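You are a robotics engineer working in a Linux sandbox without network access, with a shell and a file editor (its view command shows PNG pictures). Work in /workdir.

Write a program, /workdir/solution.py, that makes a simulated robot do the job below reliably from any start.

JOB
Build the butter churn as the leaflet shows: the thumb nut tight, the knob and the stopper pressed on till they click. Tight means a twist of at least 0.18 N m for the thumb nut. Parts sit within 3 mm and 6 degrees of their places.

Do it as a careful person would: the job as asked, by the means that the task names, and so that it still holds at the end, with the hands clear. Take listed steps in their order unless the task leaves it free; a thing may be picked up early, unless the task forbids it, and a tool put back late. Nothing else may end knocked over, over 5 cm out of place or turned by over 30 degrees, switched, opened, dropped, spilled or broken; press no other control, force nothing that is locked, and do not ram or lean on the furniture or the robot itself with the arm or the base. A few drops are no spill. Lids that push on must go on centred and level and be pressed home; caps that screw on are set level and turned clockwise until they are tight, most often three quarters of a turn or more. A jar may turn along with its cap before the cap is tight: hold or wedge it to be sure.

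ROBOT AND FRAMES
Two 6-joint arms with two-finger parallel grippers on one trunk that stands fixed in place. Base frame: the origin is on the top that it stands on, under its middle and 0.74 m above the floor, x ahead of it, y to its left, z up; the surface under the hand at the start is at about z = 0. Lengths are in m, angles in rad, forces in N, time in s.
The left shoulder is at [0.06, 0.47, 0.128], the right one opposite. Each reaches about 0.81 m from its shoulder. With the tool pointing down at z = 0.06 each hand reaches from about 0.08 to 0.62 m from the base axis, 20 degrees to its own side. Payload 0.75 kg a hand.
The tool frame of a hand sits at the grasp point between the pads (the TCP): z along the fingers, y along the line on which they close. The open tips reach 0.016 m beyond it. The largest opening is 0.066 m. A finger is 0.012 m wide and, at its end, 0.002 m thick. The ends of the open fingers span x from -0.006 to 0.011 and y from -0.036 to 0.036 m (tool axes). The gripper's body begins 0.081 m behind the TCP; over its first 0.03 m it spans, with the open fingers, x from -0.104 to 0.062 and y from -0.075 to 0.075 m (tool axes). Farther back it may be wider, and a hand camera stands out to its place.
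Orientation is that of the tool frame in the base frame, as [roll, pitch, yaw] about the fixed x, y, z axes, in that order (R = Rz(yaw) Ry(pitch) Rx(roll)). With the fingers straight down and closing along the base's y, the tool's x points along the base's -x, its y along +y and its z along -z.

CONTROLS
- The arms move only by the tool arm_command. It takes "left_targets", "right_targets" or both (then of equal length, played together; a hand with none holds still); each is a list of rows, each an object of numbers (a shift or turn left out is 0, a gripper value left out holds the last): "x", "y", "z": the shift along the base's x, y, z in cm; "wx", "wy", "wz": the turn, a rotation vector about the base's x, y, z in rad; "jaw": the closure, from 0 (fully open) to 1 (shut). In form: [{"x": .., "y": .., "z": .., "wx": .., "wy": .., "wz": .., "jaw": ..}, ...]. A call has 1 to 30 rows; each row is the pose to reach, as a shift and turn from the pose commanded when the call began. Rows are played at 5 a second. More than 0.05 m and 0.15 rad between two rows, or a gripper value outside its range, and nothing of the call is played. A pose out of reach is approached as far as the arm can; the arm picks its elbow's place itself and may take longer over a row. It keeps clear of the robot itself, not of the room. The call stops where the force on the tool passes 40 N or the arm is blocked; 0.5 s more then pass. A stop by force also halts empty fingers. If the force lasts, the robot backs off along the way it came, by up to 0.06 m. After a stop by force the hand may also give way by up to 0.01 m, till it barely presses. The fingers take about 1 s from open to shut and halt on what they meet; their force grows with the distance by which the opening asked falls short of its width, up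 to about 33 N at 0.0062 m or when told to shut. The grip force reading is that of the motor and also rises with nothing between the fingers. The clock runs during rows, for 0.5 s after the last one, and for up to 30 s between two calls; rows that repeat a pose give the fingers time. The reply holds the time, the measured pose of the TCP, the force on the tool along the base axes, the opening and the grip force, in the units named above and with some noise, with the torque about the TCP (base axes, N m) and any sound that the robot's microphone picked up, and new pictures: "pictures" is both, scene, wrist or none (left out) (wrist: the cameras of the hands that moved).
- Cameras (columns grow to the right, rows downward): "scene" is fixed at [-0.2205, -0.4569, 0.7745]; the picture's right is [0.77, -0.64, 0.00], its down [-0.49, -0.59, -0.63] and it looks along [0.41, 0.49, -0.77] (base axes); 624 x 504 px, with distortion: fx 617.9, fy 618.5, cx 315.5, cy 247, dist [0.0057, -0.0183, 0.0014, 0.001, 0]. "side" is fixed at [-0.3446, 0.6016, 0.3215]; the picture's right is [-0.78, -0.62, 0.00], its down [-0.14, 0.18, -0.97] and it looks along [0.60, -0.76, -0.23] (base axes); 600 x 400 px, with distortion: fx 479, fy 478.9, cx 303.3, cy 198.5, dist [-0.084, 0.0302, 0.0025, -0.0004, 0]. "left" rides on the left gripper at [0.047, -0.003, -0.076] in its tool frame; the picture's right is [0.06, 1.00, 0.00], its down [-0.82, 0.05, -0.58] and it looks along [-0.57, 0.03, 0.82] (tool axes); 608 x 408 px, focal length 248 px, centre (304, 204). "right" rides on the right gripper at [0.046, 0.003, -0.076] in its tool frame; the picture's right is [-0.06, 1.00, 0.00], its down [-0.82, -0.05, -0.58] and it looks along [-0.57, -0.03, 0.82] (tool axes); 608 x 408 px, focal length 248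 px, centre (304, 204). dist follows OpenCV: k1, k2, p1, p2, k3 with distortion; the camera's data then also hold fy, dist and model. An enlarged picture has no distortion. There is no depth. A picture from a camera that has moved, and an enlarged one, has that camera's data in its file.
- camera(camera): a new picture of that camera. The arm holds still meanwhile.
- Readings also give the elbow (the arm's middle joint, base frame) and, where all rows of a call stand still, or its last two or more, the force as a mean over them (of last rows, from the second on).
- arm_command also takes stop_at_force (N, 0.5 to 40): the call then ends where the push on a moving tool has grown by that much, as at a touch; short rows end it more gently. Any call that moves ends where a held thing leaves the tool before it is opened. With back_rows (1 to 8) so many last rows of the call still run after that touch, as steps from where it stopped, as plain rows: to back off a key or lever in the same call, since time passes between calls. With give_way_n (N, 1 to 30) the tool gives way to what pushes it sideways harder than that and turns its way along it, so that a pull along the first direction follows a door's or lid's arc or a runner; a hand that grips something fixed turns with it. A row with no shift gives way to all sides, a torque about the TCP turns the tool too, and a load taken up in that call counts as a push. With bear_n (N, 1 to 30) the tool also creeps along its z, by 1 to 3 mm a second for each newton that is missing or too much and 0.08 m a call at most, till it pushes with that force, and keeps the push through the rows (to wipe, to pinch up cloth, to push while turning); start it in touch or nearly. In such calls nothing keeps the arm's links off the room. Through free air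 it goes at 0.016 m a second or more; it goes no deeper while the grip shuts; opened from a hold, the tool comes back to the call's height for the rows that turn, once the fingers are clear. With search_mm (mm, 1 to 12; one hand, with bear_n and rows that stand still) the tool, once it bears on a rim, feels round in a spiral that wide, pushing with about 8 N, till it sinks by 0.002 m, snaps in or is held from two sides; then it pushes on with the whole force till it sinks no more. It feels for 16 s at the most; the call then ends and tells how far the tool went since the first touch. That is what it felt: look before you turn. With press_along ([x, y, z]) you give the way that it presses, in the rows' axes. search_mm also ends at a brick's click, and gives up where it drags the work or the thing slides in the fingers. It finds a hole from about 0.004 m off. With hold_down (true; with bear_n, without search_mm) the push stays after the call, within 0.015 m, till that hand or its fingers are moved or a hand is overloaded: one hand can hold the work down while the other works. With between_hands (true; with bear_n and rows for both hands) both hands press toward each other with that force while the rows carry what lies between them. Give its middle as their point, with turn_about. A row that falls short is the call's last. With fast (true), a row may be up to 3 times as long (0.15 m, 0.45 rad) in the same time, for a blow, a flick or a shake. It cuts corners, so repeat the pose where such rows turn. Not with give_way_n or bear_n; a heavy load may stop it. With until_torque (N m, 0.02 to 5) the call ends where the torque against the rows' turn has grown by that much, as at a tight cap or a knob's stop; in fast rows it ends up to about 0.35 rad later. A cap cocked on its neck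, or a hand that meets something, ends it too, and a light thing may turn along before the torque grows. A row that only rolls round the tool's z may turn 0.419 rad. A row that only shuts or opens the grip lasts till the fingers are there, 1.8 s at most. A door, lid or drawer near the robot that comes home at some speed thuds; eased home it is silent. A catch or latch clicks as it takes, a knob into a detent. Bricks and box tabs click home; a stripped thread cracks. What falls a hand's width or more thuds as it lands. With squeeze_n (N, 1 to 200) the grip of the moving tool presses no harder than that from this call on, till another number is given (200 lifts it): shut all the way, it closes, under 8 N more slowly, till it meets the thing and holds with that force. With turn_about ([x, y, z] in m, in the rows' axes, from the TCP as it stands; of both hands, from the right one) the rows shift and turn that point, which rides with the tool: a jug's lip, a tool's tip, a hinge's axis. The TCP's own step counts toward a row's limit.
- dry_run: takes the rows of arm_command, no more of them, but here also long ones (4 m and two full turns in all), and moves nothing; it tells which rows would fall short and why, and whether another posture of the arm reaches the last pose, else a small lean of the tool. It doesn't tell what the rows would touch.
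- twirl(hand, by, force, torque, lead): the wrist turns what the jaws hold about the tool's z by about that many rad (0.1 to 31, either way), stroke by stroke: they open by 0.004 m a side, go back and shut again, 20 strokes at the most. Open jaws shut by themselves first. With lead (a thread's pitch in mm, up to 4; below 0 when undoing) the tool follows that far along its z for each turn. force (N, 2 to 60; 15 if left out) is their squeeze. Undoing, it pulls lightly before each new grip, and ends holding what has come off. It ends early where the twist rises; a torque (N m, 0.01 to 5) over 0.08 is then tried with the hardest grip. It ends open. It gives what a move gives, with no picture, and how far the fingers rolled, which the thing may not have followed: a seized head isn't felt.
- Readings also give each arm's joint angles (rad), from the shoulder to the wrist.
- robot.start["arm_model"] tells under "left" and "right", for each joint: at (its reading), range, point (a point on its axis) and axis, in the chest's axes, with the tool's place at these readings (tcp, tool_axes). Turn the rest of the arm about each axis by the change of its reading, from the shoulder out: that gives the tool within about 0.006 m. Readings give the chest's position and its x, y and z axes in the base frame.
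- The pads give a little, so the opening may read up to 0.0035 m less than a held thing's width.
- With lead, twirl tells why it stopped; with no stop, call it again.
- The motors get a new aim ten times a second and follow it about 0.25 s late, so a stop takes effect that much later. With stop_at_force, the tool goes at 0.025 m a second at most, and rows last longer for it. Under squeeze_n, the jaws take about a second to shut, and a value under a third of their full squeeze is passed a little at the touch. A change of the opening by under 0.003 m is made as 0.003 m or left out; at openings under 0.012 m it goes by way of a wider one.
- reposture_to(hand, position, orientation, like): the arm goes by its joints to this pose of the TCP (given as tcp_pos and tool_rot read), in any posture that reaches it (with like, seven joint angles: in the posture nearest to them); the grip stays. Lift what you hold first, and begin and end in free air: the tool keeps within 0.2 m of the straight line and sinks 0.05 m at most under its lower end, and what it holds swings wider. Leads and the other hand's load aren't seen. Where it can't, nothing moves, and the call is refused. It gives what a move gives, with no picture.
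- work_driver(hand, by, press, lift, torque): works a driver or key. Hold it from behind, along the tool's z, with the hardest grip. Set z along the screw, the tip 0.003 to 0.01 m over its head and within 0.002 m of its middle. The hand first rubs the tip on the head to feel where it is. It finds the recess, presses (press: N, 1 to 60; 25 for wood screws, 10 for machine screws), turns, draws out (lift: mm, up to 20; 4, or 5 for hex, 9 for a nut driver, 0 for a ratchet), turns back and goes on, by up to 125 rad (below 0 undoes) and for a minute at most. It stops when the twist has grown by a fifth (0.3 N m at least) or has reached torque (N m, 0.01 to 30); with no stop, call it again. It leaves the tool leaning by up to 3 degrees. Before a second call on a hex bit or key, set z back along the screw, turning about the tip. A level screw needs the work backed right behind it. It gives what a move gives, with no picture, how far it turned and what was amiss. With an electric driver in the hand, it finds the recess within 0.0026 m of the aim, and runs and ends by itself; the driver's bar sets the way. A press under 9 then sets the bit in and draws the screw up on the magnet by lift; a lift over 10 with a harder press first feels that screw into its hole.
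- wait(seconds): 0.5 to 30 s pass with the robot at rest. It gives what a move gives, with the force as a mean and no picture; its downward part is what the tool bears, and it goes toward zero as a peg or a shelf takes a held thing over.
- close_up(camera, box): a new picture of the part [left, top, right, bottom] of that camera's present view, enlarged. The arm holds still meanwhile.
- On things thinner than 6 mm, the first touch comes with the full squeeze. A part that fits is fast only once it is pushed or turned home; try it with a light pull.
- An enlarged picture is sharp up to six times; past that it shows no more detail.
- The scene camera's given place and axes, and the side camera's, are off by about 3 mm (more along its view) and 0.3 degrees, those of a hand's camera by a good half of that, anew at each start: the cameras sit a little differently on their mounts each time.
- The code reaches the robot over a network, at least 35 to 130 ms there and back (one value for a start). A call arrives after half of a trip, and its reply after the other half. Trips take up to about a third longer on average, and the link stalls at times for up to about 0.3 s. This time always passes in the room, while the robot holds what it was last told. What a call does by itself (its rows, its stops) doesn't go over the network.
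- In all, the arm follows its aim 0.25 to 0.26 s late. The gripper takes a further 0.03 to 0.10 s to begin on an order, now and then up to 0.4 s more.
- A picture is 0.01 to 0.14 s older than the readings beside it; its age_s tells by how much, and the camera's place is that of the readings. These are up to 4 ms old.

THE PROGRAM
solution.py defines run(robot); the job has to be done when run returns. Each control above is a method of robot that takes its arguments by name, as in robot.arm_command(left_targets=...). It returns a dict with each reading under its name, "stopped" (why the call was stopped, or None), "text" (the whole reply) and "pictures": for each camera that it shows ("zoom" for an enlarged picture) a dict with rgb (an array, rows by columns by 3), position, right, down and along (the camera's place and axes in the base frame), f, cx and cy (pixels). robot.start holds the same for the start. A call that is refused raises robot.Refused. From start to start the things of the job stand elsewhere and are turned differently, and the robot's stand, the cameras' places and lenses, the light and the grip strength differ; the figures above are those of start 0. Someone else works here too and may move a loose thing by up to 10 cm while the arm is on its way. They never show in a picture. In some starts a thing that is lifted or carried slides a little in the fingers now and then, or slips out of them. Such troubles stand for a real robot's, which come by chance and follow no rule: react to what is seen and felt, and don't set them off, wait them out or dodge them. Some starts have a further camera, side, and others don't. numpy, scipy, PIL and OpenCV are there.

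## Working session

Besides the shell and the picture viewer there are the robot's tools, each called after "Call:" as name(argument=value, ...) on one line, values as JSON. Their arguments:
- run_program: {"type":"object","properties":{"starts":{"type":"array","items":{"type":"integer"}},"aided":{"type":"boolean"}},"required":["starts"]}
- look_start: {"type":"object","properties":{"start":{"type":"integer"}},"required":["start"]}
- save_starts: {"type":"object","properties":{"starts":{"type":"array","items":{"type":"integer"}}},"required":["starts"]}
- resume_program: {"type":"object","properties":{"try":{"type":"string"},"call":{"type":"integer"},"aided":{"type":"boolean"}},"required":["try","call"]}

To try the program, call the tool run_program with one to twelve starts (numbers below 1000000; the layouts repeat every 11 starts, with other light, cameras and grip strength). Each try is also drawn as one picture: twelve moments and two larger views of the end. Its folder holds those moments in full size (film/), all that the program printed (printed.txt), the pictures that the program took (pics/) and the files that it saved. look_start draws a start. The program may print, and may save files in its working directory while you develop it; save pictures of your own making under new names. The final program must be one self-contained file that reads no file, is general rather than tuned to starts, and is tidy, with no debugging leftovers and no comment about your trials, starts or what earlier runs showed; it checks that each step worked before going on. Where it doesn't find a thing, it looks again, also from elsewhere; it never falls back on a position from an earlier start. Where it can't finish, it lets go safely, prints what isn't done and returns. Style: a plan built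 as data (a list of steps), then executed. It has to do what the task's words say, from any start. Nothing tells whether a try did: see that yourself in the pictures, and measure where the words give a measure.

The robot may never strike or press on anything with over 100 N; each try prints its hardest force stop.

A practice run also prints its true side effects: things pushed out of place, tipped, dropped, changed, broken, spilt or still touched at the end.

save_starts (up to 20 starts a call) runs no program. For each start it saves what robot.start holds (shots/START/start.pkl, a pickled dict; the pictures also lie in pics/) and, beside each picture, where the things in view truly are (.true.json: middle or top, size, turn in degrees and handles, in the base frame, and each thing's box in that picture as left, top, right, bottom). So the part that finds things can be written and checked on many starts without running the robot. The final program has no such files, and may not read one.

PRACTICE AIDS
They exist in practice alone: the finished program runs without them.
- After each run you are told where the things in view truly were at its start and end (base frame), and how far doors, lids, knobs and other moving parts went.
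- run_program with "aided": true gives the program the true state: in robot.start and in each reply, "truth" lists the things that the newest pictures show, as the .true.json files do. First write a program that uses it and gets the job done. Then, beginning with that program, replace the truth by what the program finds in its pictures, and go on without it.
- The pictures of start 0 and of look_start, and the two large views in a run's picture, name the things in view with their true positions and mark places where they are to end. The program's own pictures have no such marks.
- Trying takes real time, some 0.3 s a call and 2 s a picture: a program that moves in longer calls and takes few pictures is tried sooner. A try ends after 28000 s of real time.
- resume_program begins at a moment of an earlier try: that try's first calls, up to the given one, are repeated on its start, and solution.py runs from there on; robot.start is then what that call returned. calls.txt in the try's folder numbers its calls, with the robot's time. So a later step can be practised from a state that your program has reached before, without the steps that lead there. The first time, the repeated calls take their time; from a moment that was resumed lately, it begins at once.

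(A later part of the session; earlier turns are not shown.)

```bash
cd /workdir && cat src/f_hand.py src/g_plan.py src/h_bench.py
```

```text
# ---------------------------------------------------------------- hands and things

OFFSET_DOUBT = np.array([0.7, 0.7, 0.7, 3.0, 2.0, 3.0]) * DEG
FINGER_BALLS = np.array([(3, 1, 11, 6), (1, 4, -6, 11), (-2, 9, -30, 19), (-4, 12, -60, 25)]) * MM
BODY_BALLS = np.array([(0, 50, -98, 27), (0, -50, -98, 27), (0, 0, -110, 35), (44, 0, -90, 22), (-50, 0, -103, 24),
                       (-84, 0, -103, 24), (0, 0, -155, 42), (0, 0, -200, 45)]) * MM


class Snapshot:
    """A hand camera's frame at a past moment; it follows what is learnt about the joints' offsets."""

    def __init__(self, hand):
        self.hand, self.joints = hand, hand.joints

    @property
    def pose(self):
        return self.hand.chain.forward(self.joints + self.hand.offsets) @ inverse(self.hand.mount)


class Thing:
    """A part, known in the frame of the snapshot that showed it or of the hand that holds it.
    foot is the height at which it stands, stay the number of times it has moved, hinge a point about which it can lean."""

    def __init__(self, name, foot):
        self.name, self.shape, self.foot = name, SHAPES[name.split()[-1]], foot
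        self.frame = self.local = self.hinge = None
        self.stay = 0

    @property
    def pose(self):
        placed = self.frame.pose @ self.local
        return placed if isinstance(self.frame, Hand) or self.hinge is not None else upright(placed, self.shape.face)

    @property
    def centre(self):
        return apply(self.pose, self.shape.face)

    def place(self, frame, placed):
        self.frame, self.local = frame, inverse(frame.pose) @ placed

    def surroundings(self, margin, lowest=0.0):
        """Points on a cylinder round the thing, from a height up."""
        circle = disc(self.shape.radius + margin)
        return apply(self.pose, [(x, y, z) for x, y in circle for z in (lowest, self.shape.height + margin / 2)])


class Hand(Arm):
    """An arm with its gripper and camera. mount is the tool's pose in the camera's frame."""

    def __init__(self, link, side):
        super().__init__(link, side)
        view = View(link.robot.start["pictures"][side])
        self.given_mount = inverse(view.given) @ self.pose
        self.mount = refine(view, Fingers(self.opening), self.given_mount, [2 * MM] * 3 + [0.004] * 3, 16).pose
        self.focal, self.size = view.focal[0], view.size
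        self.sightings = []
        self.held = None

    def box_round(self, points):
        points = apply(self.mount @ inverse(self.pose), points)
        pixels = np.clip(points[:, :2] / np.maximum(points[:, 2:], 1e-3) * self.focal + self.size / 2, 0, self.size)
        size = self.size * np.clip((np.ptp(pixels, axis=0) / self.size).max(), 1 / 6, 1)
        corner = np.clip((pixels.min(0) + pixels.max(0) - size) / 2, 0, self.size - size)
        return [int(value) for value in np.r_[corner, corner + size]]

    def look(self, points=None):
        """A new view, enlarged as far as still shows these points."""
        box = None if points is None else self.box_round(points)
        if box is None or box[2] - box[0] > 0.85 * self.size[0]:
            view = View(self.link.call("camera", camera=self.side)["pictures"][self.side])
        else:
            view = View(self.link.call("close_up", camera=self.side, box=box)["pictures"]["zoom"])
        joints = self.chain.solve(view.given @ self.given_mount, self.joints)
        self.joints = self.joints if joints is None else joints
        view.frame = Snapshot(self)
        view.cover([apply(self.mount, outline) for outline in Fingers(self.opening).outlines])
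        return view

    def note(self, thing):
        """Learns from a thing that was just seen standing at its height."""
        self.sightings.append((thing.frame.joints, thing.local, thing.shape, thing.foot, (thing.name, thing.stay)))
        del self.sightings[:-60]
        self.calibrate()

    def calibrate(self):
        """Finds the joint offsets with which the sightings stand upright, at their heights and each in one place."""
        stays = sorted({sighting[-1] for sighting in self.sightings})
        places = np.zeros((len(stays), 2))
        for outlier in (np.inf, 10, 4, 3):
            stiffness = np.r_[OFFSET_DOUBT ** -2, np.full(places.size, 1e-3)]
            normal, pull = np.diag(stiffness), stiffness * np.r_[self.offsets, np.zeros(places.size)]
            for joints, local, shape, foot, stay in self.sightings:
                index = stays.index(stay)
                tool, jacobian = self.chain.forward(joints + self.offsets, True)
                camera = tool @ inverse(self.mount)
                point, axis = apply(camera @ local, shape.face), (camera @ local)[:3, 2]
                slopes = np.zeros((5, len(pull)))
                slopes[:3, :6] = jacobian[:3] + np.cross(jacobian[3:].T, point - tool[:3, 3]).T
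                slopes[3:, :6] = np.cross(jacobian[3:].T, axis).T[:2]
                slopes[:2, 6 + 2 * index:8 + 2 * index] = -np.eye(2)
                ray, distance = unit(point - camera[:3, 3]), np.linalg.norm(point - camera[:3, 3])
                blur = (0.1 * MM + 0.0007 * distance) / max([*shape.face_radii, 6 * MM])
                weights = np.eye(5) / (2 * blur + 0.2 * DEG)
                weights[:3, :3] = ((np.eye(3) - np.outer(ray, ray)) / (0.7 * MM + 0.003 * distance)
                                   + np.outer(ray, ray) / (0.8 * MM + (blur + 0.003) * distance))
                error = weights @ np.r_[point - np.r_[places[index], foot + shape.face[2]], axis[:2]]
                slopes = weights @ slopes
                trust = 1 / (1 + error @ error / outlier ** 2)
                normal += trust * slopes.T @ slopes
                pull += trust * slopes.T @ error
            step = np.linalg.solve(normal, -pull)
            self.offsets = self.offsets + step[:6]
            places += step[6:].reshape(-1, 2)

    def balls(self, joints=None, opening=None):
        """Centres and radii of balls that fill the hand, its forearm and what it holds."""
        joints = (self.joints if joints is None else joints) + self.offsets
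        finger = FINGER_BALLS + [0, (self.opening if opening is None else opening) / 2, 0, 0]
        balls = np.vstack([finger, finger * [1, -1, 1, 1], BODY_BALLS])
        if self.held:
            creases = self.held.shape.creases
            points = apply(self.held.local, np.vstack([creases[::len(creases) // 40, :3], np.zeros(3)]))
            balls = np.vstack([balls, np.c_[points, np.full(len(points), 2 * MM)]])
        balls[:, :3] = apply(self.chain.forward(joints), balls[:, :3])
        forearm = np.linspace(self.chain.joint_point(joints, 2), self.chain.joint_point(joints, 4), 7)
        return np.vstack([balls, np.c_[forearm, np.full(7, 35 * MM)]])


# ---------------------------------------------------------------- the plan (lengths in mm, angles in degrees)

@dataclass(frozen=True)
class Grip:
    """How a part is taken: the height of the fingertips over its foot, its width there, the leans and sways of the
    hand in order of choice, and, if they matter, the hand's possible yaws and its best one from the part's heading."""
    tips: float
    width: float
    leans: tuple = (18, 24, 12, 6, 0, -10)
    yaws: tuple = ()
    facing: float = None
    sways: tuple = (0,)
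    squeeze: float = 20
    pad: float = 2.5


@dataclass(frozen=True)
class Shift:
    """The pot is slid by its rim, if need be, to within the x and y where both hands reach it well."""
    part: str
    hand: str
    low: tuple
    high: tuple


@dataclass(frozen=True)
class Gate:
    """A close fit: the part that sets its place, the height at which it begins, how well a part has to be centred on
    it, and the landmark by which it is followed, if the held part hides the guide."""
    guide: str
    height: float
    tolerance: float = 0.8
    landmark: str = None


@dataclass(frozen=True)
class Step:
    """A part goes through its gates to a seat with its foot at a height over the table, radius from the guide's axis.
    It is let go drop above that. key is its angle to the shaft's flats, heading the way it had best point.
    To see the stack, the hand first stands ahead of it or beside it."""
    part: str
    hand: str
    grip: Grip
    foot: float
    gates: tuple
    radius: float = 0.0
    drop: float = 1.0
    key: float = None
    heading: float = None
    ahead: float = 25.0
    beside: float = 0.0
    finish: str = "set"


ACROSS_FLATS = tuple(range(30, 360, 60))
DASHER = Grip(15.5, 26.2, yaws=ACROSS_FLATS)
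CRANK = Grip(4, 24, (18, 24, 12), (-20, -10, 0, 10, 20), 5, (0, 5, 9, -5, -9))
SHOULDER = Gate("shaft", 145)
STUD = Gate("shaft", 174, 0.6, "lid")
PLAN = [
    Shift("pot", "right", (193, -66), (232, -5)),
    Step("shaft", "right", Grip(100, 12, (0, 5, 10), ACROSS_FLATS, squeeze=33), 20, (Gate("pot", 37),), drop=0, ahead=0),
    Step("lower dasher", "left", DASHER, 42.5, (SHOULDER,), drop=35, key=0, ahead=45),
    Step("spacer", "right", Grip(4, 24), 66.5, (SHOULDER,), drop=22),
    Step("upper dasher", "left", DASHER, 80.5, (SHOULDER,), drop=3, key=0, ahead=45),
    Step("lid", "left", Grip(19.5, 34, (20, 25, 15), tuple(range(0, 360, 10)), 50), 107.5,
         (Gate("shaft", 145, 1.5), Gate("pot", 115.6, 1.0, "shaft")), heading=25, ahead=0, beside=125),
    Step("bush", "right", Grip(13, 30), 123.7, (SHOULDER, Gate("lid", 135.5))),
    Step("stopper", "left", Grip(14, 24), 114.5, (Gate("lid", 124.5),), radius=34.6, drop=2, finish="press"),
    Step("crank", "right", CRANK, 145, (Gate("shaft", 156),), key=30),
    Step("washer", "right", Grip(-2, 22), 157, (STUD,), drop=8),
    Step("nut", "right", Grip(5.5, 28.8, (0,), pad=0.5), 160, (STUD,), finish="screw"),
    Step("knob", "right", Grip(14, 23), 155, (Gate("crank", 168.5),), radius=55, drop=4, finish="press"),
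]

# The heights at which the parts stand at first; the plainest to see come first.
FEET = {"lid": 4, "lower dasher": 4, "upper dasher": 4, "stopper": 4, "nut": 4, "crank": 4, "bush": 4, "spacer": 4,
        "knob": 4, "shaft": 4, "washer": 14, "pot": 0}

# Where a hand looks from, as x and the distance to its own side.
TRAY_LOOKOUTS = [(150, 240), (250, 280), (190, 150), (200, 360), (280, 130), (270, 380)]
POT_LOOKOUTS = [(200, 50), (230, 130), (230, -40), (290, 40), (170, 170)]
LOOKOUT_HEIGHT = 225
REST = (200, 300, 240)


# ---------------------------------------------------------------- finding things and moving among them

LEAST_SCORE = {"shaft": 0.3, "washer": 0.42, "lower dasher": 0.3, "upper dasher": 0.3, "crank": 0.4}
CLEARANCE = 15 * MM


def fence_gap(balls):
    """How far the balls stay from the slanted space at the back, where the leaflet stands."""
    x, y, z, radius = np.moveaxis(balls, -1, 0)
    return np.max([(0.33 + 0.5 * z - x) / np.hypot(1, 0.5), np.abs(y + 0.05) - 0.26, z - 0.27], 0) - radius


def thing_gap(balls, thing):
    foot = thing.pose[:3, 3]
    radial = np.linalg.norm(balls[..., :2] - foot[:2], axis=-1) - thing.shape.radius
    above = balls[..., 2] - foot[2] - thing.shape.height
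    return np.where((radial > 0) & (above > 0), np.hypot(radial, above), np.maximum(radial, above)) - balls[..., 3]


class Bench:
    """The hands, the things, and the stack of those that are built together."""

    def __init__(self, robot):
        self.link = Link(robot)
        self.hands = {side: Hand(self.link, side) for side in ("left", "right")}
        self.things = {name: Thing(name, foot * MM) for name, foot in FEET.items()}
        self.stack = [self.things["pot"]]
        self.holders = []

    def other(self, hand):
        return self.hands["left" if hand.side == "right" else "right"]

    @property
    def base(self):
        """The part by which the stack is best found."""
        return self.things["lid" if self.things["lid"] in self.stack else "pot"]

    @property
    def top(self):
        return max(member.foot + member.shape.height for member in self.stack)

    def standing(self):
        return [thing for thing in self.things.values() if isinstance(thing.frame, Snapshot)]

    def gaps(self, hand, path, spared=(), opening=None):
        """For each obstacle, how far the hand stays from it at each point of a path."""
        balls = np.array([hand.balls(joints, opening) for joints in path])
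        theirs = self.other(hand).balls()
        between = np.linalg.norm(balls[..., None, :3] - theirs[:, :3], axis=-1) - balls[..., None, 3] - theirs[:, 3]
        gaps = [fence_gap(balls), between.min(-1), balls[..., 2] - balls[..., 3] + 10 * MM]
        return np.array(gaps + [thing_gap(balls, thing) for thing in self.standing() if thing not in spared]).min(-1)

    def route(self, hand, goal, opening):
        """The lowest clear way to a pose: straight up, across, and straight down."""
        origin = hand.pose
        for level in (0, 0.08, 0.14, 0.2, 0.24, 0.28, 0.32):
            rise, drop = max(level - origin[2, 3], 0), max(level - goal[2, 3], 0)
            over = hand.solve(shifted(goal, UP * drop))
            if over is None or level and not rise + drop:
                continue
            try:
                path = hand.line(shifted(origin, UP * rise), 30 * MM) if rise else [hand.joints]
                path += hand.arc(path[-1], over) + (hand.line(goal, 25 * MM, over) if drop else [])
            except Setback:
                continue
            gaps = self.gaps(hand, [hand.joints] + path, opening=max(opening or 0, hand.opening))
            if (gaps.min(1) > np.minimum(CLEARANCE, gaps[:, [0, -1]].min(1)) - 3 * MM).all() and hand.permits(path):
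                return path
        raise Setback(f"the {hand.side} hand has no clear way to {np.round(goal[:3, 3], 3)}")

    def travel(self, hand, goal, opening=None):
        if not hand.follow(self.route(hand, goal, opening), opening):
            raise Setback(f"the {hand.side} arm was stopped on its way: {self.link.reading['stopped']}")

    def stand_at(self, hand, x, side, z):
        position = np.array([x, side if hand.side == "left" else -side, z]) * MM
        if hand.held:
            position[2] += hand.held.local[2, 3]
        self.travel(hand, pose(position, hand_rotation(0, 12 * DEG)), None if hand.held else WIDEST)

    def rest(self, hand):
        if np.linalg.norm(np.abs(hand.pose[:3, 3]) - np.array(REST) * MM) > 30 * MM:
            self.stand_at(hand, *REST)

    def blinds(self, view, thing, alone=False):
        """What may hide a thing in a view, as it moves alone or with its stack."""
        camera, held = inverse(view.frame.pose), view.frame.hand.held
        if thing is held:
            return []
        others = [other for other in self.stack if other.frame and other is not thing and (thing in self.stack or other.name == "pot")]
        anchor = apply(camera, thing.centre) if others and thing in self.stack and not alone else None
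        return [(other.shape, camera @ other.pose, anchor) for other in others] + ([(held.shape, camera @ held.pose, None)] if held else [])

    def match(self, view, thing, guess, span, slack, tilt, spin, alone=False):
        """The best fit of a thing near a guess in the base frame."""
        blinds, hinge = self.blinds(view, thing, alone), thing.hinge if alone else None
        fits = locate(view, thing.shape, inverse(view.frame.pose) @ guess, span, slack, tilt, spin, blinds, hinge=hinge)
        return max(fits, key=lambda fit: fit.score * fit.count / (fit.count + 15), default=Fit(guess))

    @staticmethod
    def holds_up(thing, fit):
        return fit.score > LEAST_SCORE.get(thing.name, 0.45) and fit.count > 25

    def see(self, view, thing, span, slack, tilt, spin=0.0, alone=False):
        """Finds a thing again near where it was, moved alone or with its stack; tells whether it is there."""
        fit = self.match(view, thing, thing.pose, span, slack, tilt, spin, alone)
        if not self.holds_up(thing, fit):
            return False
        if alone:
            thing.place(view.frame, view.frame.pose @ fit.pose)
        else:
            self.shift_with(thing, view.frame, view.frame.pose @ fit.pose)
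        return True

    def sight(self, hand, thing, span, spin=0.0):
        """Looks anew at a standing thing and learns from it; tells whether it is there."""
        before = thing.centre
        view = hand.look(thing.surroundings(min(span, 15 * MM), max(thing.shape.face[2] - 70 * MM, 0)))
        if not self.see(view, thing, span, 8 * MM, 2 * DEG, spin):
            return False
        self.see(view, thing, 2 * MM, 8 * MM, 3 * DEG, min(spin, 6 * DEG))
        thing.stay += np.linalg.norm((thing.centre - before)[:2]) > 25 * MM
        hand.note(thing)
        return True

    def is_free(self, thing, placed):
        """Whether a thing could stand at this place, where no other known one does."""
        taken = [(place, 20 * MM) for place in self.holders]
        taken += [(other.pose[:3, 3], max(20 * MM, 0.7 * other.shape.outline[:, 0].max())) for other in self.standing() if other is not thing]
        return thing in self.stack or all(np.linalg.norm((placed[:3, 3] - place)[:2]) > reach for place, reach in taken)

    def likely_places(self, views, thing):
        """The poses at which a thing may stand in these (view, middle, span), the likeliest first."""
        found = []
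        for view, middle, span in views:
            camera = view.frame.pose
            guess = inverse(camera) @ pose([*middle, thing.foot])
            for fit in locate(view, thing.shape, guess, span, 6 * MM, 2 * DEG, np.pi, self.blinds(view, thing), int(span / 0.025)):
                placed = upright(camera @ fit.pose, thing.shape.face)
                if fit.score > 0.22 and fit.share > 0.4 and self.is_free(thing, placed):
                    found.append((fit.score * fit.share, placed))
        places = []
        for _, placed in sorted(found, key=lambda pair: -pair[0]):
            if all(np.linalg.norm((placed - other)[:3, 3]) > 10 * MM for other in places):
                places.append(placed)
        return places

    def pick_out(self, hand, views, thing):
        """Looks closer at the likeliest places of a thing in wide views; tells whether it is at one of them."""
        best = None
        for placed in self.likely_places(views, thing)[:3]:
            trial = Thing(thing.name, thing.foot)
            trial.place(Snapshot(hand), placed)
            view = hand.look(trial.surroundings(8 * MM))
            spin = np.pi if thing.shape.radius < 20 * MM else 8 * DEG
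            closer = self.match(view, thing, placed, 4 * MM, 16 * MM, 3 * DEG, spin)
            if self.holds_up(thing, closer) and (best is None or closer.score > best[0].score):
                best = closer, view.frame
                if closer.score > LEAST_SCORE.get(thing.name, 0.45) + 0.1:
                    break
        if best:
            self.shift_with(thing, best[1], best[1].pose @ best[0].pose)
            thing.stay += 1
            hand.note(thing)
        return best is not None

    def shift_with(self, thing, frame, placed):
        """Sets a thing's pose; if it is in the stack, the whole stack goes along."""
        if thing in self.stack and thing.frame:
            shift = apply(placed, thing.shape.face) - thing.centre
            for member in self.stack:
                member.place(frame, shifted(member.pose, shift))
        thing.place(frame, placed)

    def search(self, hand, things, lookouts):
        """Goes from one lookout to the next till all these things are found."""
        self.rest(self.other(hand))
        for lookout in lookouts:
            try:
                self.stand_at(hand, *lookout, LOOKOUT_HEIGHT)
            except Setback:
                continue
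            middle = hand.pose[:2, 3] + [0.02, 0]
            views = [(hand.look(), middle, 0.16)]
            things = [thing for thing in things if not self.pick_out(hand, views, thing)]
            if any(thing.shape.radius < 20 * MM for thing in things):
                tiles = [middle + 0.1 * np.array(step) for step in itertools.product((-1, 0, 1), repeat=2)]
                views = [(hand.look(np.c_[disc(0.07, *tile), np.full(24, 0.015)]), tile, 0.055) for tile in tiles]
                things = [thing for thing in things if thing.shape.radius > 20 * MM or not self.pick_out(hand, views, thing)]
            if not things:
                return
        raise Setback("not found: " + ", ".join(thing.name for thing in things))

    def survey(self, hand):
        """Finds the loose parts that are this hand's to build in."""
        names = [step.part for step in PLAN if step.hand == hand.side and isinstance(step, Step)]
        loose = [thing for thing in self.things.values() if thing.name in names and thing not in self.stack]
        for thing in loose:
            thing.frame = thing.local = None
        self.search(hand, loose, TRAY_LOOKOUTS)
```

```bash
cd /workdir && cat src/i_build.py devtail.py
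```

```text
# ---------------------------------------------------------------- taking parts and building them in

TIP_REACH = 16 * MM
LOWEST_TIP = np.array([0, 0, TIP_REACH])


class Task:
    """One step of the plan as it is carried out."""

    def __init__(self, bench, step):
        self.bench, self.step = bench, step
        self.hand, self.thing = bench.hands[step.hand], bench.things[step.part]

    def choose(self, options, spared, opening=None):
        """The cheapest choice of (cost, choice, poses) whose poses the hand reaches, clear of all but the spared."""
        hand, ranked = self.hand, []
        for cost, choice, goals in options:
            path = [hand.solve(goal, margin=0.02) for goal in goals]
            if all(joints is not None for joints in path):
                gap = self.bench.gaps(hand, path, spared, opening).min()
                if gap > -8 * MM:
                    ranked.append((cost + max(12 - gap / MM, 0) / 3 + max(map(hand.strain, path)), choice, goals))
        for _, choice, goals in sorted(ranked, key=lambda option: option[0])[:12]:
            try:
                path = self.bench.route(hand, goals[0], opening)
                if hand.permits(path + hand.line(goals[-1], 20 * MM, path[-1])):
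                    return choice
            except Setback:
                continue
        raise Setback(f"no pose of the {hand.side} hand suits the {self.thing.name}")

    def align(self, aim, point, watch, tolerance, above=0.0, tries=3):
        """Moves, looks and corrects till a point of the tool is in line with where the aim has it, and so far above."""
        hand = self.hand

        def error():
            return apply(aim(), point()) + UP * above - apply(hand.pose, point())

        for _ in range(tries):
            tilt = np.linalg.norm(turn_vector(aim()[:3, :3] @ hand.pose[:3, :3].T)[:2])
            if tilt > 1.8 * DEG or np.linalg.norm(error()[:2]) > 4 * MM or abs(error()[2]) > 7 * MM:
                hand.move(shifted(aim(), UP * above), 10 * MM)
            for _ in range(2):
                if abs(error()[2]) > 1.5 * MM:
                    hand.dip(-error()[2])
            hand.trim(point(), aim(), 0.65 * tolerance)
            watch()
            if np.linalg.norm(hand.miss(point(), aim())[:2]) < tolerance and abs(error()[2]) < 2.5 * MM:
                return


class Shifting(Task):
    OPENING = 28 * MM

    def pinch(self, angle, side, lean, shift):
        rotation = hand_rotation(angle + side * 90 * DEG, lean)
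        tips = self.thing.centre + turn(UP * angle)[:, 0] * self.thing.shape.face_radii.mean() - UP * 14 * MM + shift
        return pose(tips - rotation @ [3 * MM, 0, TIP_REACH], rotation)

    def way(self, margin):
        """The shift that brings the pot so far inside its limits."""
        place, low, high = self.thing.centre[:2], np.array(self.step.low) * MM, np.array(self.step.high) * MM
        return np.r_[np.where((place < low) | (place > high), np.clip(place, low + margin, high - margin) - place, 0), 0]

    def slide(self):
        bench, hand, pot = self.bench, self.hand, self.thing
        way, options = self.way(10 * MM), []
        for choice in itertools.product(np.arange(0, 360, 30) * DEG, (1, -1), (0, 12 * DEG)):
            goals = [self.pinch(*choice, shift) for shift in (UP * 80 * MM, 0, way)]
            options.append((2 * abs(unit(way) @ goals[0][:3, 0]) + 0.3 * abs(yaw_of(goals[0])) + choice[2], choice, goals))
        choice = self.choose(options, bench.stack, self.OPENING)
        bench.travel(hand, self.pinch(*choice, UP * 80 * MM), self.OPENING)
        expected = pot.centre
        if not bench.sight(hand, pot, 20 * MM) or np.linalg.norm(pot.centre - expected) > 15 * MM:
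            return
        hand.move(self.pinch(*choice, 0), 12 * MM)
        hand.grip(0, 25)
        if hand.opening < 6 * MM:
            hand.move(shifted(hand.pose, way), 4 * MM, learn=False)
            bench.shift_with(pot, Snapshot(hand), shifted(pot.pose, way))
            pot.stay += 1
        hand.grip(self.OPENING)
        hand.move(shifted(hand.pose, UP * 80 * MM), 15 * MM)

    def perform(self):
        for _ in range(4):
            self.bench.search(self.hand, [self.thing], POT_LOOKOUTS)
            if not self.way(0).any():
                return
            self.slide()


class Blocking(Task):
    """The shut fingers of the free hand stand in the crank's way, so that the shaft can't turn with the nut."""

    RADIUS, HEIGHT, LEAN = 44 * MM, 150 * MM, 78 * DEG

    def __init__(self, bench, step):
        super().__init__(bench, step)
        self.hand, self.thing = bench.other(self.hand), bench.things["crank"]
        self.angle = None

    def stance(self, out, rise=0.0, lean=LEAN):
        rotation = hand_rotation(self.angle, lean)
        tips = np.r_[self.bench.base.centre[:2], self.HEIGHT + rise] + turn(UP * self.angle)[:, 0] * (self.RADIUS + out)
        return pose(tips - rotation @ [3 * MM, 0, TIP_REACH], rotation)

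    def begin(self):
        bench, hand = self.bench, self.hand
        angles = [angle for angle in np.array([80, 90, 70, 60, 100]) * DEG if abs(wrap(angle - heading(self.thing.pose))) > 25 * DEG]
        self.angle = angles[0]
        places = [(member, member.frame, member.local) for member in bench.stack]
        bench.travel(hand, self.stance(110 * MM, 40 * MM, 20 * DEG), 0.0)
        hand.move(self.stance(50 * MM, 15 * MM))
        for out in (22 * MM, 0):
            if not bench.sight(hand, bench.base, 25 * MM):
                raise Setback("the churn isn't seen from the side")
            hand.move(self.stance(out), 8 * MM)
        for member, member.frame, member.local in places:
            pass

    def end(self):
        if self.angle is not None:
            self.hand.move(self.stance(50 * MM, 15 * MM), 12 * MM)
            self.hand.move(self.stance(110 * MM, 40 * MM, 20 * DEG))
            self.angle = None


class Fitting(Task):
    def __init__(self, bench, step):
        super().__init__(bench, step)
        self.grip, self.opening = step.grip, (step.grip.width + 16) * MM
        self.gate = step.gates[0]
        self.blocking = Blocking(bench, step)
        self.stance = self.stood = None
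        self.angle = self.held_score = 0.0
        self.touching = False

    @property
    def guide(self):
        return self.bench.things[self.gate.guide]

    # ------------------------------------------------------------ taking

    def grasp(self, lift, stance=None):
        yaw, lean, sway = stance or self.stance
        placed = self.thing.pose
        rotation = hand_rotation(yaw + (heading(placed) if self.grip.yaws else 0), lean, sway)
        tips = apply(placed, UP * (self.grip.tips * MM + lift))
        return pose(tips - rotation @ [self.grip.pad * MM, 0, TIP_REACH], rotation)

    def choose_stance(self, lift):
        grip, options = self.grip, []
        for yaw, lean, sway in itertools.product(grip.yaws or range(-120, 121, 20), grip.leans, grip.sways):
            stance = (yaw * DEG, lean * DEG, sway * DEG)
            goals = [self.grasp(height, stance) for height in (lift, 0)]
            twist = yaw_of(goals[0]) if grip.facing is None else wrap((yaw - grip.facing) * DEG)
            options.append((0.5 * grip.leans.index(lean) + 0.1 * abs(sway) + abs(twist), stance, goals))
        self.stance = self.choose(options, [self.thing], self.opening)

    def hover_over_part(self, lift):
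        """Brings the open hand over the part, wherever it now is."""
        bench, hand, thing = self.bench, self.hand, self.thing
        for _ in range(5):
            if thing.frame is None:
                bench.survey(hand)
            self.choose_stance(lift)
            bench.travel(hand, self.grasp(lift), self.opening)
            expected = thing.centre
            if not bench.sight(hand, thing, 20 * MM, np.pi if thing.shape.radius < 20 * MM else 20 * DEG):
                thing.frame = None
            elif np.linalg.norm(thing.centre - expected) < 25 * MM:
                return
        raise Setback(f"the {thing.name} isn't where it is looked for")

    def watch_part(self):
        view = self.hand.look(self.thing.surroundings(8 * MM, max(self.thing.shape.face[2] - 70 * MM, 0)))
        if not self.bench.see(view, self.thing, 5 * MM, 3 * MM, 1.5 * DEG, 6 * DEG):
            raise Setback(f"the {self.thing.name} is no longer under the hand")

    def is_gripped(self):
        return -5.5 * MM < self.hand.opening - self.grip.width * MM < 2.5 * MM

    def take(self):
        bench, hand, thing, grip = self.bench, self.hand, self.thing, self.grip
        over = thing.shape.height - grip.tips * MM + 5 * MM
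        self.hover_over_part(over + 25 * MM)
        for lift, tolerance in ((over, 2.5 * MM), (0, 1.2 * MM)):
            self.align(lambda: self.grasp(lift), lambda: UP * TIP_REACH, self.watch_part, tolerance)
        self.stood = thing.pose
        hand.grip(0, grip.squeeze)
        if not self.is_gripped():
            raise Setback(f"the fingers missed the {thing.name}")
        hand.held, self.held_score = thing, 1.0
        thing.place(hand, self.stood)
        thing.local = shifted(thing.local, [0, -apply(thing.local, UP * grip.tips * MM)[1], 0])
        if thing.name == "shaft":
            bench.holders.append(self.stood[:3, 3])
        hand.move(shifted(hand.pose, UP * 40 * MM), 10 * MM)
        self.watch_held(hand.look(thing.surroundings(6 * MM)))

    def watch_held(self, view):
        """Finds how the part sits in the fingers."""
        bench, thing = self.bench, self.thing
        if not self.is_gripped():
            raise Setback(f"the {thing.name} has slipped out")
        fit = bench.match(view, thing, thing.pose, 1.5 * MM, 1.5 * MM, 0.7 * DEG, 3 * DEG)
        if fit.score < 0.9 * self.held_score:
            slid = bench.match(view, thing, thing.pose, 6 * MM, 8 * MM, 6 * DEG, 20 * DEG)
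            fit = slid if slid.score > fit.score + 0.02 else fit
        if not bench.holds_up(thing, fit):
            raise Setback(f"the {thing.name} isn't seen in the fingers")
        self.held_score = fit.score
        thing.place(self.hand, view.frame.pose @ fit.pose)

    # ------------------------------------------------------------ building in

    def seat(self, height, angle=None):
        """The part's pose with its foot at a height over the table, in line with its guide."""
        angle = (self.angle if angle is None else angle)
        if self.step.key is not None:
            angle += heading(self.bench.things["shaft"].pose) + self.step.key * DEG
        return pose(apply(self.guide.pose, [self.step.radius * MM, 0, height - self.guide.foot]), turn(UP * angle))

    def carry(self, height, angle=None):
        return self.seat(height, angle) @ inverse(self.thing.local)

    def height(self):
        """How high the part's foot is over the table."""
        return self.thing.pose[2, 3] - self.guide.pose[2, 3] + self.guide.foot

    def stand_off(self, angle=None):
        goal = self.carry(self.bench.top + 22 * MM, angle)
        if self.step.beside:
            goal = self.carry(self.bench.top + 22 * MM, (self.angle if angle is None else angle) - yaw_of(goal))
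            return shifted(goal, [0, self.step.beside * MM * (1 if self.hand.side == "left" else -1), 0])
        return shifted(goal, turn(UP * yaw_of(goal))[:, 0] * self.step.ahead * MM)

    def choose_angle(self):
        step, options = self.step, []
        for angle in np.arange(0, 360, 15 if step.key is None else 60) * DEG:
            goals = [self.stand_off(angle), self.carry(self.bench.top, angle), self.carry((step.foot + step.drop) * MM, angle)]
            cost = abs(yaw_of(goals[1])) if step.heading is None else abs(wrap(angle - step.heading * DEG))
            options.append((cost, angle, goals[bool(step.beside):]))
        spared = [member for member in self.bench.stack
                  if np.linalg.norm((member.centre - self.seat(0)[:3, 3])[:2]) < member.shape.radius]
        self.angle = self.choose(options, spared)

    def inspect_stack(self):
        """Looks at the pot or its lid, then closer at the guide; tells whether they are where they were."""
        bench, hand, guide, base = self.bench, self.hand, self.guide, self.bench.base
        if not bench.sight(hand, base, 25 * MM, 0.0 if bench.things["stopper"] in bench.stack else 15 * DEG):
            return False
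        if guide is base:
            return True
        guide.place(base.frame, pose(base.pose[:3, 3] + UP * (guide.foot - base.foot), turn(UP * heading(guide.pose))))
        lowest = max(guide.shape.height - (55 if base.name == "pot" else 30) * MM, 0)
        view = hand.look(guide.surroundings(18 * MM if base.name == "pot" else 8 * MM, lowest))
        span = 8 * MM if base.name == "pot" else 3 * MM
        return any(bench.see(view, guide, span, 1.5 * MM, 0.7 * DEG, spin, alone=True) for spin in (30 * DEG, np.pi))

    def hover_over_stack(self):
        bench, hand = self.bench, self.hand
        self.gate, self.touching = self.step.gates[0], False
        for _ in range(4):
            self.choose_angle()
            bench.travel(hand, self.stand_off())
            expected = bench.base.centre
            if not self.inspect_stack():
                bench.search(hand, [bench.base], POT_LOOKOUTS)
            elif np.linalg.norm(bench.base.centre - expected) < 25 * MM:
                self.choose_angle()
                return
        raise Setback("the churn isn't where it is looked for")

    def watch_both(self):
        """Sees the held part and the gate's landmark in one view. Once they may touch, that may be pushed or hidden."""
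        thing, landmark = self.thing, self.bench.things[self.gate.landmark or self.gate.guide]
        circle = disc(np.clip(thing.shape.radius + 8 * MM, 20 * MM, 30 * MM))
        points = apply(thing.pose, [(x, y, z) for x, y in circle for z in (-20 * MM, min(thing.shape.height, 35 * MM))])
        if len(landmark.shape.face_radii):
            points = np.vstack([points, landmark.surroundings(2 * MM, landmark.shape.face[2])])
        view = self.hand.look(points)
        self.watch_held(view)
        alone, spin = self.touching and landmark.hinge is not None, 0.0 if landmark.name == "lid" else 4 * DEG
        seen = any(self.bench.see(view, landmark, span, 1 * MM, 0.5 * DEG, spin, alone) for span in (3.5 * MM, 8 * MM))
        if not seen and not self.touching:
            raise Setback(f"the {landmark.name} isn't seen under the {thing.name}")

    def line_up(self, height, tolerance, above):
        self.align(lambda: self.carry(height), lambda: self.thing.local[:3, 3], self.watch_both, tolerance, above)

    def pass_gate(self, gate):
        """Sets the part in line, pushes it gently into the fit, and rubs it round on the rim if it doesn't go in."""
        hand, height, self.gate = self.hand, gate.height * MM, gate
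        for rub in (0.018, 0.024, 0.03, 0.036):
            self.line_up(height, gate.tolerance * MM, 4 * MM)
< truncated lines 300-301 >
                hand.shake(hand.command + 0.006 * np.eye(6)[1], rub, 60 * DEG, 0.96, 18)
            self.watch_both()
            if self.height() < height - 3.5 * MM:
                return
        raise Setback(f"the {self.thing.name} doesn't go in")

    def lower(self, height):
        """Takes the part down to a height, and on the way into the middle of the churn if it is on a leaning shaft."""
        hand = self.hand
        if self.guide.hinge is not None:
            self.guide.place(self.guide.frame, tipped(self.guide.pose, self.guide.hinge, self.guide.shape.face,
                                                      (self.bench.base.centre - self.guide.centre) * [1, 1, 0]))
        for level in sorted({max(self.height() - 10 * MM, height), height}, reverse=True):
            hand.move(self.carry(level), 8 * MM, learn=False)
        for _ in range(3):
            if self.height() < height + 2.5 * MM:
                return
            hand.shake(hand.command + 0.006 * np.eye(6)[1], 0.018, 60 * DEG, 0.9, 9)
        raise Setback(f"the {self.thing.name} sticks on its way down")

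    def set(self):
        for gate in self.step.gates:
            self.pass_gate(gate)
        self.lower((self.step.foot + self.step.drop) * MM)
        self.let_go()

    def fingertips_on(self, stance, lift):
        rotation = hand_rotation(*stance)
        return pose(apply(self.thing.pose, UP * (self.thing.shape.height + lift)) - rotation @ LOWEST_TIP, rotation)

    def press(self):
        """Sets the part into its fit and presses it home with the shut fingers."""
        bench, hand, thing, sounds = self.bench, self.hand, self.thing, self.bench.link.sounds
        self.pass_gate(self.gate)
        proud = self.height() - self.step.foot * MM
        self.let_go()
        self.check()
        options = []
        for stance in itertools.product(yaw_of(hand.pose) + np.array([0, -20, 20, -40, 40]) * DEG, np.array([6, 12, 18, 24]) * DEG):
            options.append((5 * stance[1] + abs(stance[0] - yaw_of(hand.pose)), stance, [self.fingertips_on(stance, lift) for lift in (35 * MM, 0)]))
        stance = self.choose(options, [thing, self.guide], 0.0)
        bench.travel(hand, self.fingertips_on(stance, 35 * MM), 0.0)
        hand.grip(0, 33)
        self.align(lambda: self.fingertips_on(stance, 7 * MM), lambda: LOWEST_TIP, lambda: None, 1 * MM)
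        hand.look(thing.surroundings(20 * MM))
        hand.dip(7 * MM, learn=False)
        sounds.clear()
        for force in (10, 14, 18, 21, 24, 27, 30):
            hand.send([hand.command] * 10, bear_n=force, press_along=[0, 0, -1])
            print("PRESS", force, np.round((apply(hand.pose, LOWEST_TIP) - apply(thing.pose, UP * thing.shape.height)) / MM, 1), hand.read("contact_force"), sounds, np.round(np.array(stance) / DEG), round(proud / MM, 1))
            if any(word in sound for sound in sounds for word in ("snap", "click")):
                break
        hand.look(thing.surroundings(20 * MM))
        self.bench.link.call("close_up", camera="scene", box=[180, 130, 440, 340])
        hand.move(shifted(hand.pose, UP * 45 * MM), 12 * MM, learn=False)
        hand.grip(45 * MM)

    def regrip_pose(self):
        tips = np.r_[self.thing.centre[:2], self.seat((self.step.foot + 7) * MM)[2, 3]]
        return pose(tips - hand_rotation(yaw_of(self.hand.pose)) @ LOWEST_TIP, hand_rotation(yaw_of(self.hand.pose)))

    def watch_nut(self):
        view = self.hand.look(self.bench.base.surroundings(2 * MM, self.bench.base.shape.face[2]))
        self.bench.see(view, self.bench.base, 8 * MM, 1.5 * MM, 0.5 * DEG)
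        if not self.bench.see(view, self.thing, 3 * MM, 4 * MM, 1 * DEG, alone=True):
            raise Setback("the nut isn't seen on the shaft")

    def report(self, tag):
        hand = self.hand
        rot = Rotation.from_euler("xyz", hand.read("tool_rot")).as_matrix()
        self.bench.other(hand).look(self.thing.surroundings(40 * MM))
        print("TWIRL", tag, "yaw", round(yaw_of(hand.pose) / DEG), "tq", round(float(rot[:, 2] @ hand.read("wrist_torque")), 2), "h", round(self.height() / MM, 1), "grip", hand.opening, hand.read("grip_force"),
              "L", self.bench.other(hand).read("tcp_pos"), [(k, NOW["truth"][k][0]["centre"], NOW["truth"][k][0]["yaw"], NOW["truth"][k][0]["tilt"]) for k in ("nut", "crank", "lid") if k in NOW["truth"]])

    def screw(self):
        hand = self.hand
        self.pass_gate(self.gate)
        hand.dip(3 * MM, learn=False)
        hand.roll(-90 * DEG - yaw_of(hand.pose), until_torque=0.2)
        self.release()
        self.blocking.begin()
        for _ in range(14):
            hand.roll(90 * DEG - yaw_of(hand.pose))
            self.watch_nut()
            if np.linalg.norm(hand.miss(LOWEST_TIP, self.regrip_pose())[:2]) > 1.2 * MM or abs((self.regrip_pose() - hand.pose)[2, 3]) > 2 * MM:
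                self.align(self.regrip_pose, lambda: LOWEST_TIP, self.watch_nut, 1.2 * MM)
            hand.grip(0, 12)
            done = not hand.roll(-180 * DEG, until_torque=0.12)
            self.report("run")
            hand.grip((self.grip.width + 10) * MM)
            if done:
                break
        for torque in (0.2, 0.3, 0.3, 0.45, 0.6):
            hand.roll(30 * DEG - yaw_of(hand.pose))
            self.watch_nut()
            self.align(self.regrip_pose, lambda: LOWEST_TIP, self.watch_nut, 1.2 * MM)
            hand.grip(0, 33)
            self.report("gripped")
            for _ in range(2):
                if not hand.roll(-55 * DEG, 0.035, until_torque=torque):
                    break
            self.report(f"tight {torque}")
            hand.grip((self.grip.width + 10) * MM)
        self.rise()
        hand.roll(-yaw_of(hand.pose))
        knob = self.bench.things["knob"]
        self.bench.match(hand.look(knob.surroundings(10 * MM)), knob, knob.pose, 8 * MM, 8 * MM, 1 * DEG, 0)

    def release(self):
        bench, hand, thing = self.bench, self.hand, self.thing
        hand.grip((self.grip.width + 10) * MM)
        hand.held = None
        thing.foot = self.step.foot * MM
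        thing.place(Snapshot(hand), self.seat(self.height() if self.step.finish == "screw" else thing.foot))
        thing.stay += 1
        bench.stack.append(thing)
        bench.things["shaft"].hinge = None if bench.things["bush"] in bench.stack else UP * 9 * MM

    def rise(self):
        hand = self.hand
        rise = self.seat(self.bench.top + 12 * MM)[2, 3] - apply(hand.pose, UP * TIP_REACH)[2]
        hand.move(shifted(hand.pose, UP * rise), 12 * MM, learn=False)

    def let_go(self):
        self.release()
        self.rise()

    def build_in(self):
        self.hover_over_stack()
        self.line_up(self.bench.top + 7 * MM, 1.5 * MM, 0.0)
        self.touching = True
        getattr(self, self.step.finish)()
        self.blocking.end()

    def check(self):
        """Sees that the part sits on its seat."""
        bench, thing = self.bench, self.thing
        view = self.hand.look(thing.surroundings(10 * MM, max(thing.shape.face[2] - 70 * MM, 0)))
        if not bench.see(view, thing, 6 * MM, 6 * MM, 3 * DEG, 10 * DEG, alone=True):
            print(f"the {thing.name} isn't seen on its seat")
        print("CHECK", thing.name, np.round((thing.pose - self.seat(thing.foot))[:3, 3] / MM, 1))

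    def perform(self):
        self.bench.rest(self.bench.other(self.hand))
        self.take()
        self.build_in()
        self.check()


def execute(bench, plan):
    for step in plan:
        (Shifting if isinstance(step, Shift) else Fitting)(bench, step).perform()


def run(robot):
    bench = Bench(robot)
    try:
        bench.survey(bench.hands["left"])
        bench.search(bench.hands["right"], bench.stack, POT_LOOKOUTS)
        bench.survey(bench.hands["right"])
        execute(bench, PLAN)
        for hand in bench.hands.values():
            bench.rest(hand)
    except Setback as setback:
        print("not done:", setback)


# ======== development tail
import pickle, time, traceback
_print, DEBUG = print, open('debug.txt', 'w')
def print(*a, **k):
    _print(*a, file=DEBUG, flush=True)
    if not str(a[0]).startswith((' ', '==', 'CHECK', 'PRESS', 'TWIRL')): _print(*a)
LOG, FITS, NOW = [], [], {"n": 0, "truth": {}, "pic": None, "step": ""}
NAMES = {'churn pot': 'pot', 'churn shaft': 'shaft', 'wooden dasher': 'dasher', 'blue spacer': 'spacer', 'churn lid': 'lid', 'white bush': 'bush',
         'red crank': 'crank', 'steel washer': 'washer', 'green stopper': 'stopper', 'thumb nut': 'nut', 'black knob': 'knob'}
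_call, _match, _look, _run, _perform, _align, _lower = Link.call, Bench.match, Hand.look, run, Fitting.perform, Task.align, Fitting.lower
def _logged(s, name, **kw):
    NOW["n"] += 1
    r = _call(s, name, **kw)
    if "truth" in r and r.get("pictures"):
        NOW["truth"] = {}
        for t in r["truth"]:
            if t["name"] in NAMES: NOW["truth"].setdefault(NAMES[t["name"]], []).append(t)
    LOG.append(dict(n=NOW["n"], name=name, kw=kw, step=NOW["step"], r={k: v for k, v in r.items() if k != "pictures"}))
    if r.get("stopped"): print(f"   #{NOW['n']} STOPPED", r["stopped"])
    if "heard" in r: print(f"   #{NOW['n']} SOUND", r["heard"])
    return r
Link.call = _logged
def _looked(s, points=None):
    v = _look(s, points); v.n = NOW["n"]; return v
Hand.look = _looked
def _matched(s, view, thing, guess, span, slack, tilt, spin, alone=False):
    f = _match(s, view, thing, guess, span, slack, tilt, spin, alone); h = view.frame.hand; cam = view.frame.pose; held = thing is h.held
    W = cam @ f.pose; d = (apply(W, thing.shape.face) - apply(guess, thing.shape.face)) / MM
    tr = NOW["truth"].get(thing.name.split()[-1], []); e = ""
    if tr and f.count:
        mid = apply(W, [0.027 * (thing.name == "crank"), 0, thing.shape.height / 2]); t = min(tr, key=lambda t: np.linalg.norm(mid - t["centre"]))
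        e = f" err {np.round((mid - t['centre']) / MM).astype(int)} tilt {t['tilt']}/{np.arccos(min(W[2, 2], 1)) / DEG:.1f}"
        if thing.shape.period: e += f" yaw {wrap(heading(W) - (t['yaw'] + 30 * (thing.shape.period < 2)) * DEG, thing.shape.period) / DEG:.0f}"
    print(f"     #{view.n} {'held ' if held else ''}{thing.name} s{span / MM:.0f} {f.score:.2f}/{f.count}{'' if s.holds_up(thing, f) else ' NO'} d {np.round(d, 1) if f.count else ''}{e}")
    FITS.append(dict(n=view.n, name=thing.name, side=h.side, held=held, guess=inverse(cam) @ guess, pose=f.pose, score=f.score, count=f.count, cam=cam,
                     args=(span, slack, tilt, spin), mount=h.mount, opening=h.opening, step=NOW["step"], joints=view.frame.joints, truth=tr,
                     blinds=[(k, p, a) for sh, p, a in s.blinds(view, thing, alone) for k in SHAPES if SHAPES[k] is sh]))
    return f
Bench.match = _matched
def _aligned(s, aim, point, watch, tolerance, above=0.0, tries=3):
    def w():
        watch(); e = apply(aim(), point()) - apply(s.hand.pose, point())
        print(f"   align tol {tolerance / MM:.1f} miss {np.round(s.hand.miss(point(), aim())[:2] / MM, 1)} above {-e[2] / MM:.1f} rot {np.round(turn_vector(aim()[:3, :3] @ s.hand.pose[:3, :3].T) / DEG, 1)}")
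    return _align(s, aim, point, w, tolerance, above, tries)
_trim, _dip = Arm.trim, Arm.dip
def _trimmed(s, point, goal, tolerance):
    m, n = s.miss(point, goal), NOW["n"]; _trim(s, point, goal, tolerance)
    print(f"    trim {np.round(m[:2] / MM, 1)} -> {np.round(s.miss(point, goal)[:2] / MM, 1)} in {NOW['n'] - n}")
def _dipped(s, depth, *a, **k):
    q, z = s.joints, s.pose[2, 3]; r = _dip(s, depth, *a, **k)
    print(f"    dip {depth / MM:.1f} -> {(z - s.pose[2, 3]) / MM:.1f} dq {np.round((s.joints - q) * 1e3).astype(int)}"); return r
Arm.trim, Arm.dip = _trimmed, _dipped
Task.align = _aligned
def _lowered(s, height):
    _lower(s, height)
    print(f"   lower to {height / MM:.1f} -> {s.height() / MM:.1f} F {s.hand.read('contact_force')}")
Fitting.lower = _lowered
_gate, _shake = Fitting.pass_gate, Arm.shake
def _gated(s, gate):
    n = NOW["n"]; _gate(s, gate); print(f"   GATE {s.thing.name}/{s.guide.name} passed by {gate.height - s.height() / MM:.1f} in {NOW['n'] - n} calls")
def _shaken(s, command, size, stride, *a):
    z = s.pose[2, 3]; r = _shake(s, command, size, stride, *a)
    if stride < 3: print(f"    RUB sank {(z - s.pose[2, 3]) / MM:.1f}")
    return r
Fitting.pass_gate, Arm.shake = _gated, _shaken
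def save(tag, obj):
    link = obj.link if isinstance(obj, Bench) else obj.bench.link
    ids = {id(link): "link", **{id(v): k for k, v in SHAPES.items()}}
    class P(pickle.Pickler):
        def persistent_id(s, o):
            if isinstance(o, Step): return "step:" + o.part
            if isinstance(o, Grip): return "grip:" + next(p.part for p in PLAN if getattr(p, "grip", 0) is o)
            if isinstance(o, type) and globals().get(o.__name__) is o and o is not Rotation: return "class:" + o.__name__
            return ids.get(id(o))
        def reducer_override(s, o):
            return (object.__new__, (type(o),), o.__dict__) if type(o) in (Bench, Hand, Thing, Snapshot, Chain) or isinstance(o, Task) else NotImplemented
    with open(f"state_{tag.replace(' ', '_')}_{NOW['n']}.pkl", "wb") as f: P(f).dump(obj)
def resume(robot, states, last=None):
    import base64, io
    n, part, data = min(states, key=lambda e: np.abs(np.array(e[0]) - np.r_[robot.start["left_tcp_pos"], robot.start["right_tcp_pos"]]).sum())[1:]
    bench = load(io.BytesIO(base64.b64decode(data)), robot, n); names = [p.part for p in PLAN]
    for t in bench.stack[1:]:
        foot = PLAN[names.index(t.name)].foot * MM; t.place(t.frame, shifted(t.pose, UP * (foot - t.foot))); t.foot = foot
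    if bench.things["bush"] in bench.stack: bench.things["shaft"].hinge = None
    execute(bench, PLAN[names.index(part):last and names.index(last) + 1])
    for hand in bench.hands.values(): bench.rest(hand)
def load(file, robot, n):
    link = Link(robot); NOW["n"] = n
    class U(pickle.Unpickler):
        def persistent_load(s, k):
            kind, _, name = k.partition(":")
            if kind in ("step", "grip"):
                p = next(p for p in PLAN if p.part == name and isinstance(p, Step)); return p if kind == "step" else p.grip
            return link if k == "link" else globals()[name] if kind == "class" else SHAPES[k]
    return U(file).load()
def _performed(s):
    NOW["step"] = s.thing.name
    print(f"== {s.thing.name} #{NOW['n']} t {s.bench.link.reading['clock']} offsets {np.round(s.hand.offsets / DEG, 1)}")
    s.hand.call("wait", seconds=0.5); save(s.thing.name, s.bench)
    _perform(s)
    print(f"   stance {np.round(np.array(s.stance or 0) / DEG)} place yaw {yaw_of(s.hand.pose) / DEG:.0f}")
Fitting.perform = _performed
RESUME = None
def run(robot):
    np.set_printoptions(suppress=True)
    try: RESUME(robot) if RESUME else _run(robot)
    except Exception: print(traceback.format_exc())
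    finally: pickle.dump(dict(log=LOG, fits=FITS), open("log.pkl", "wb"))
```

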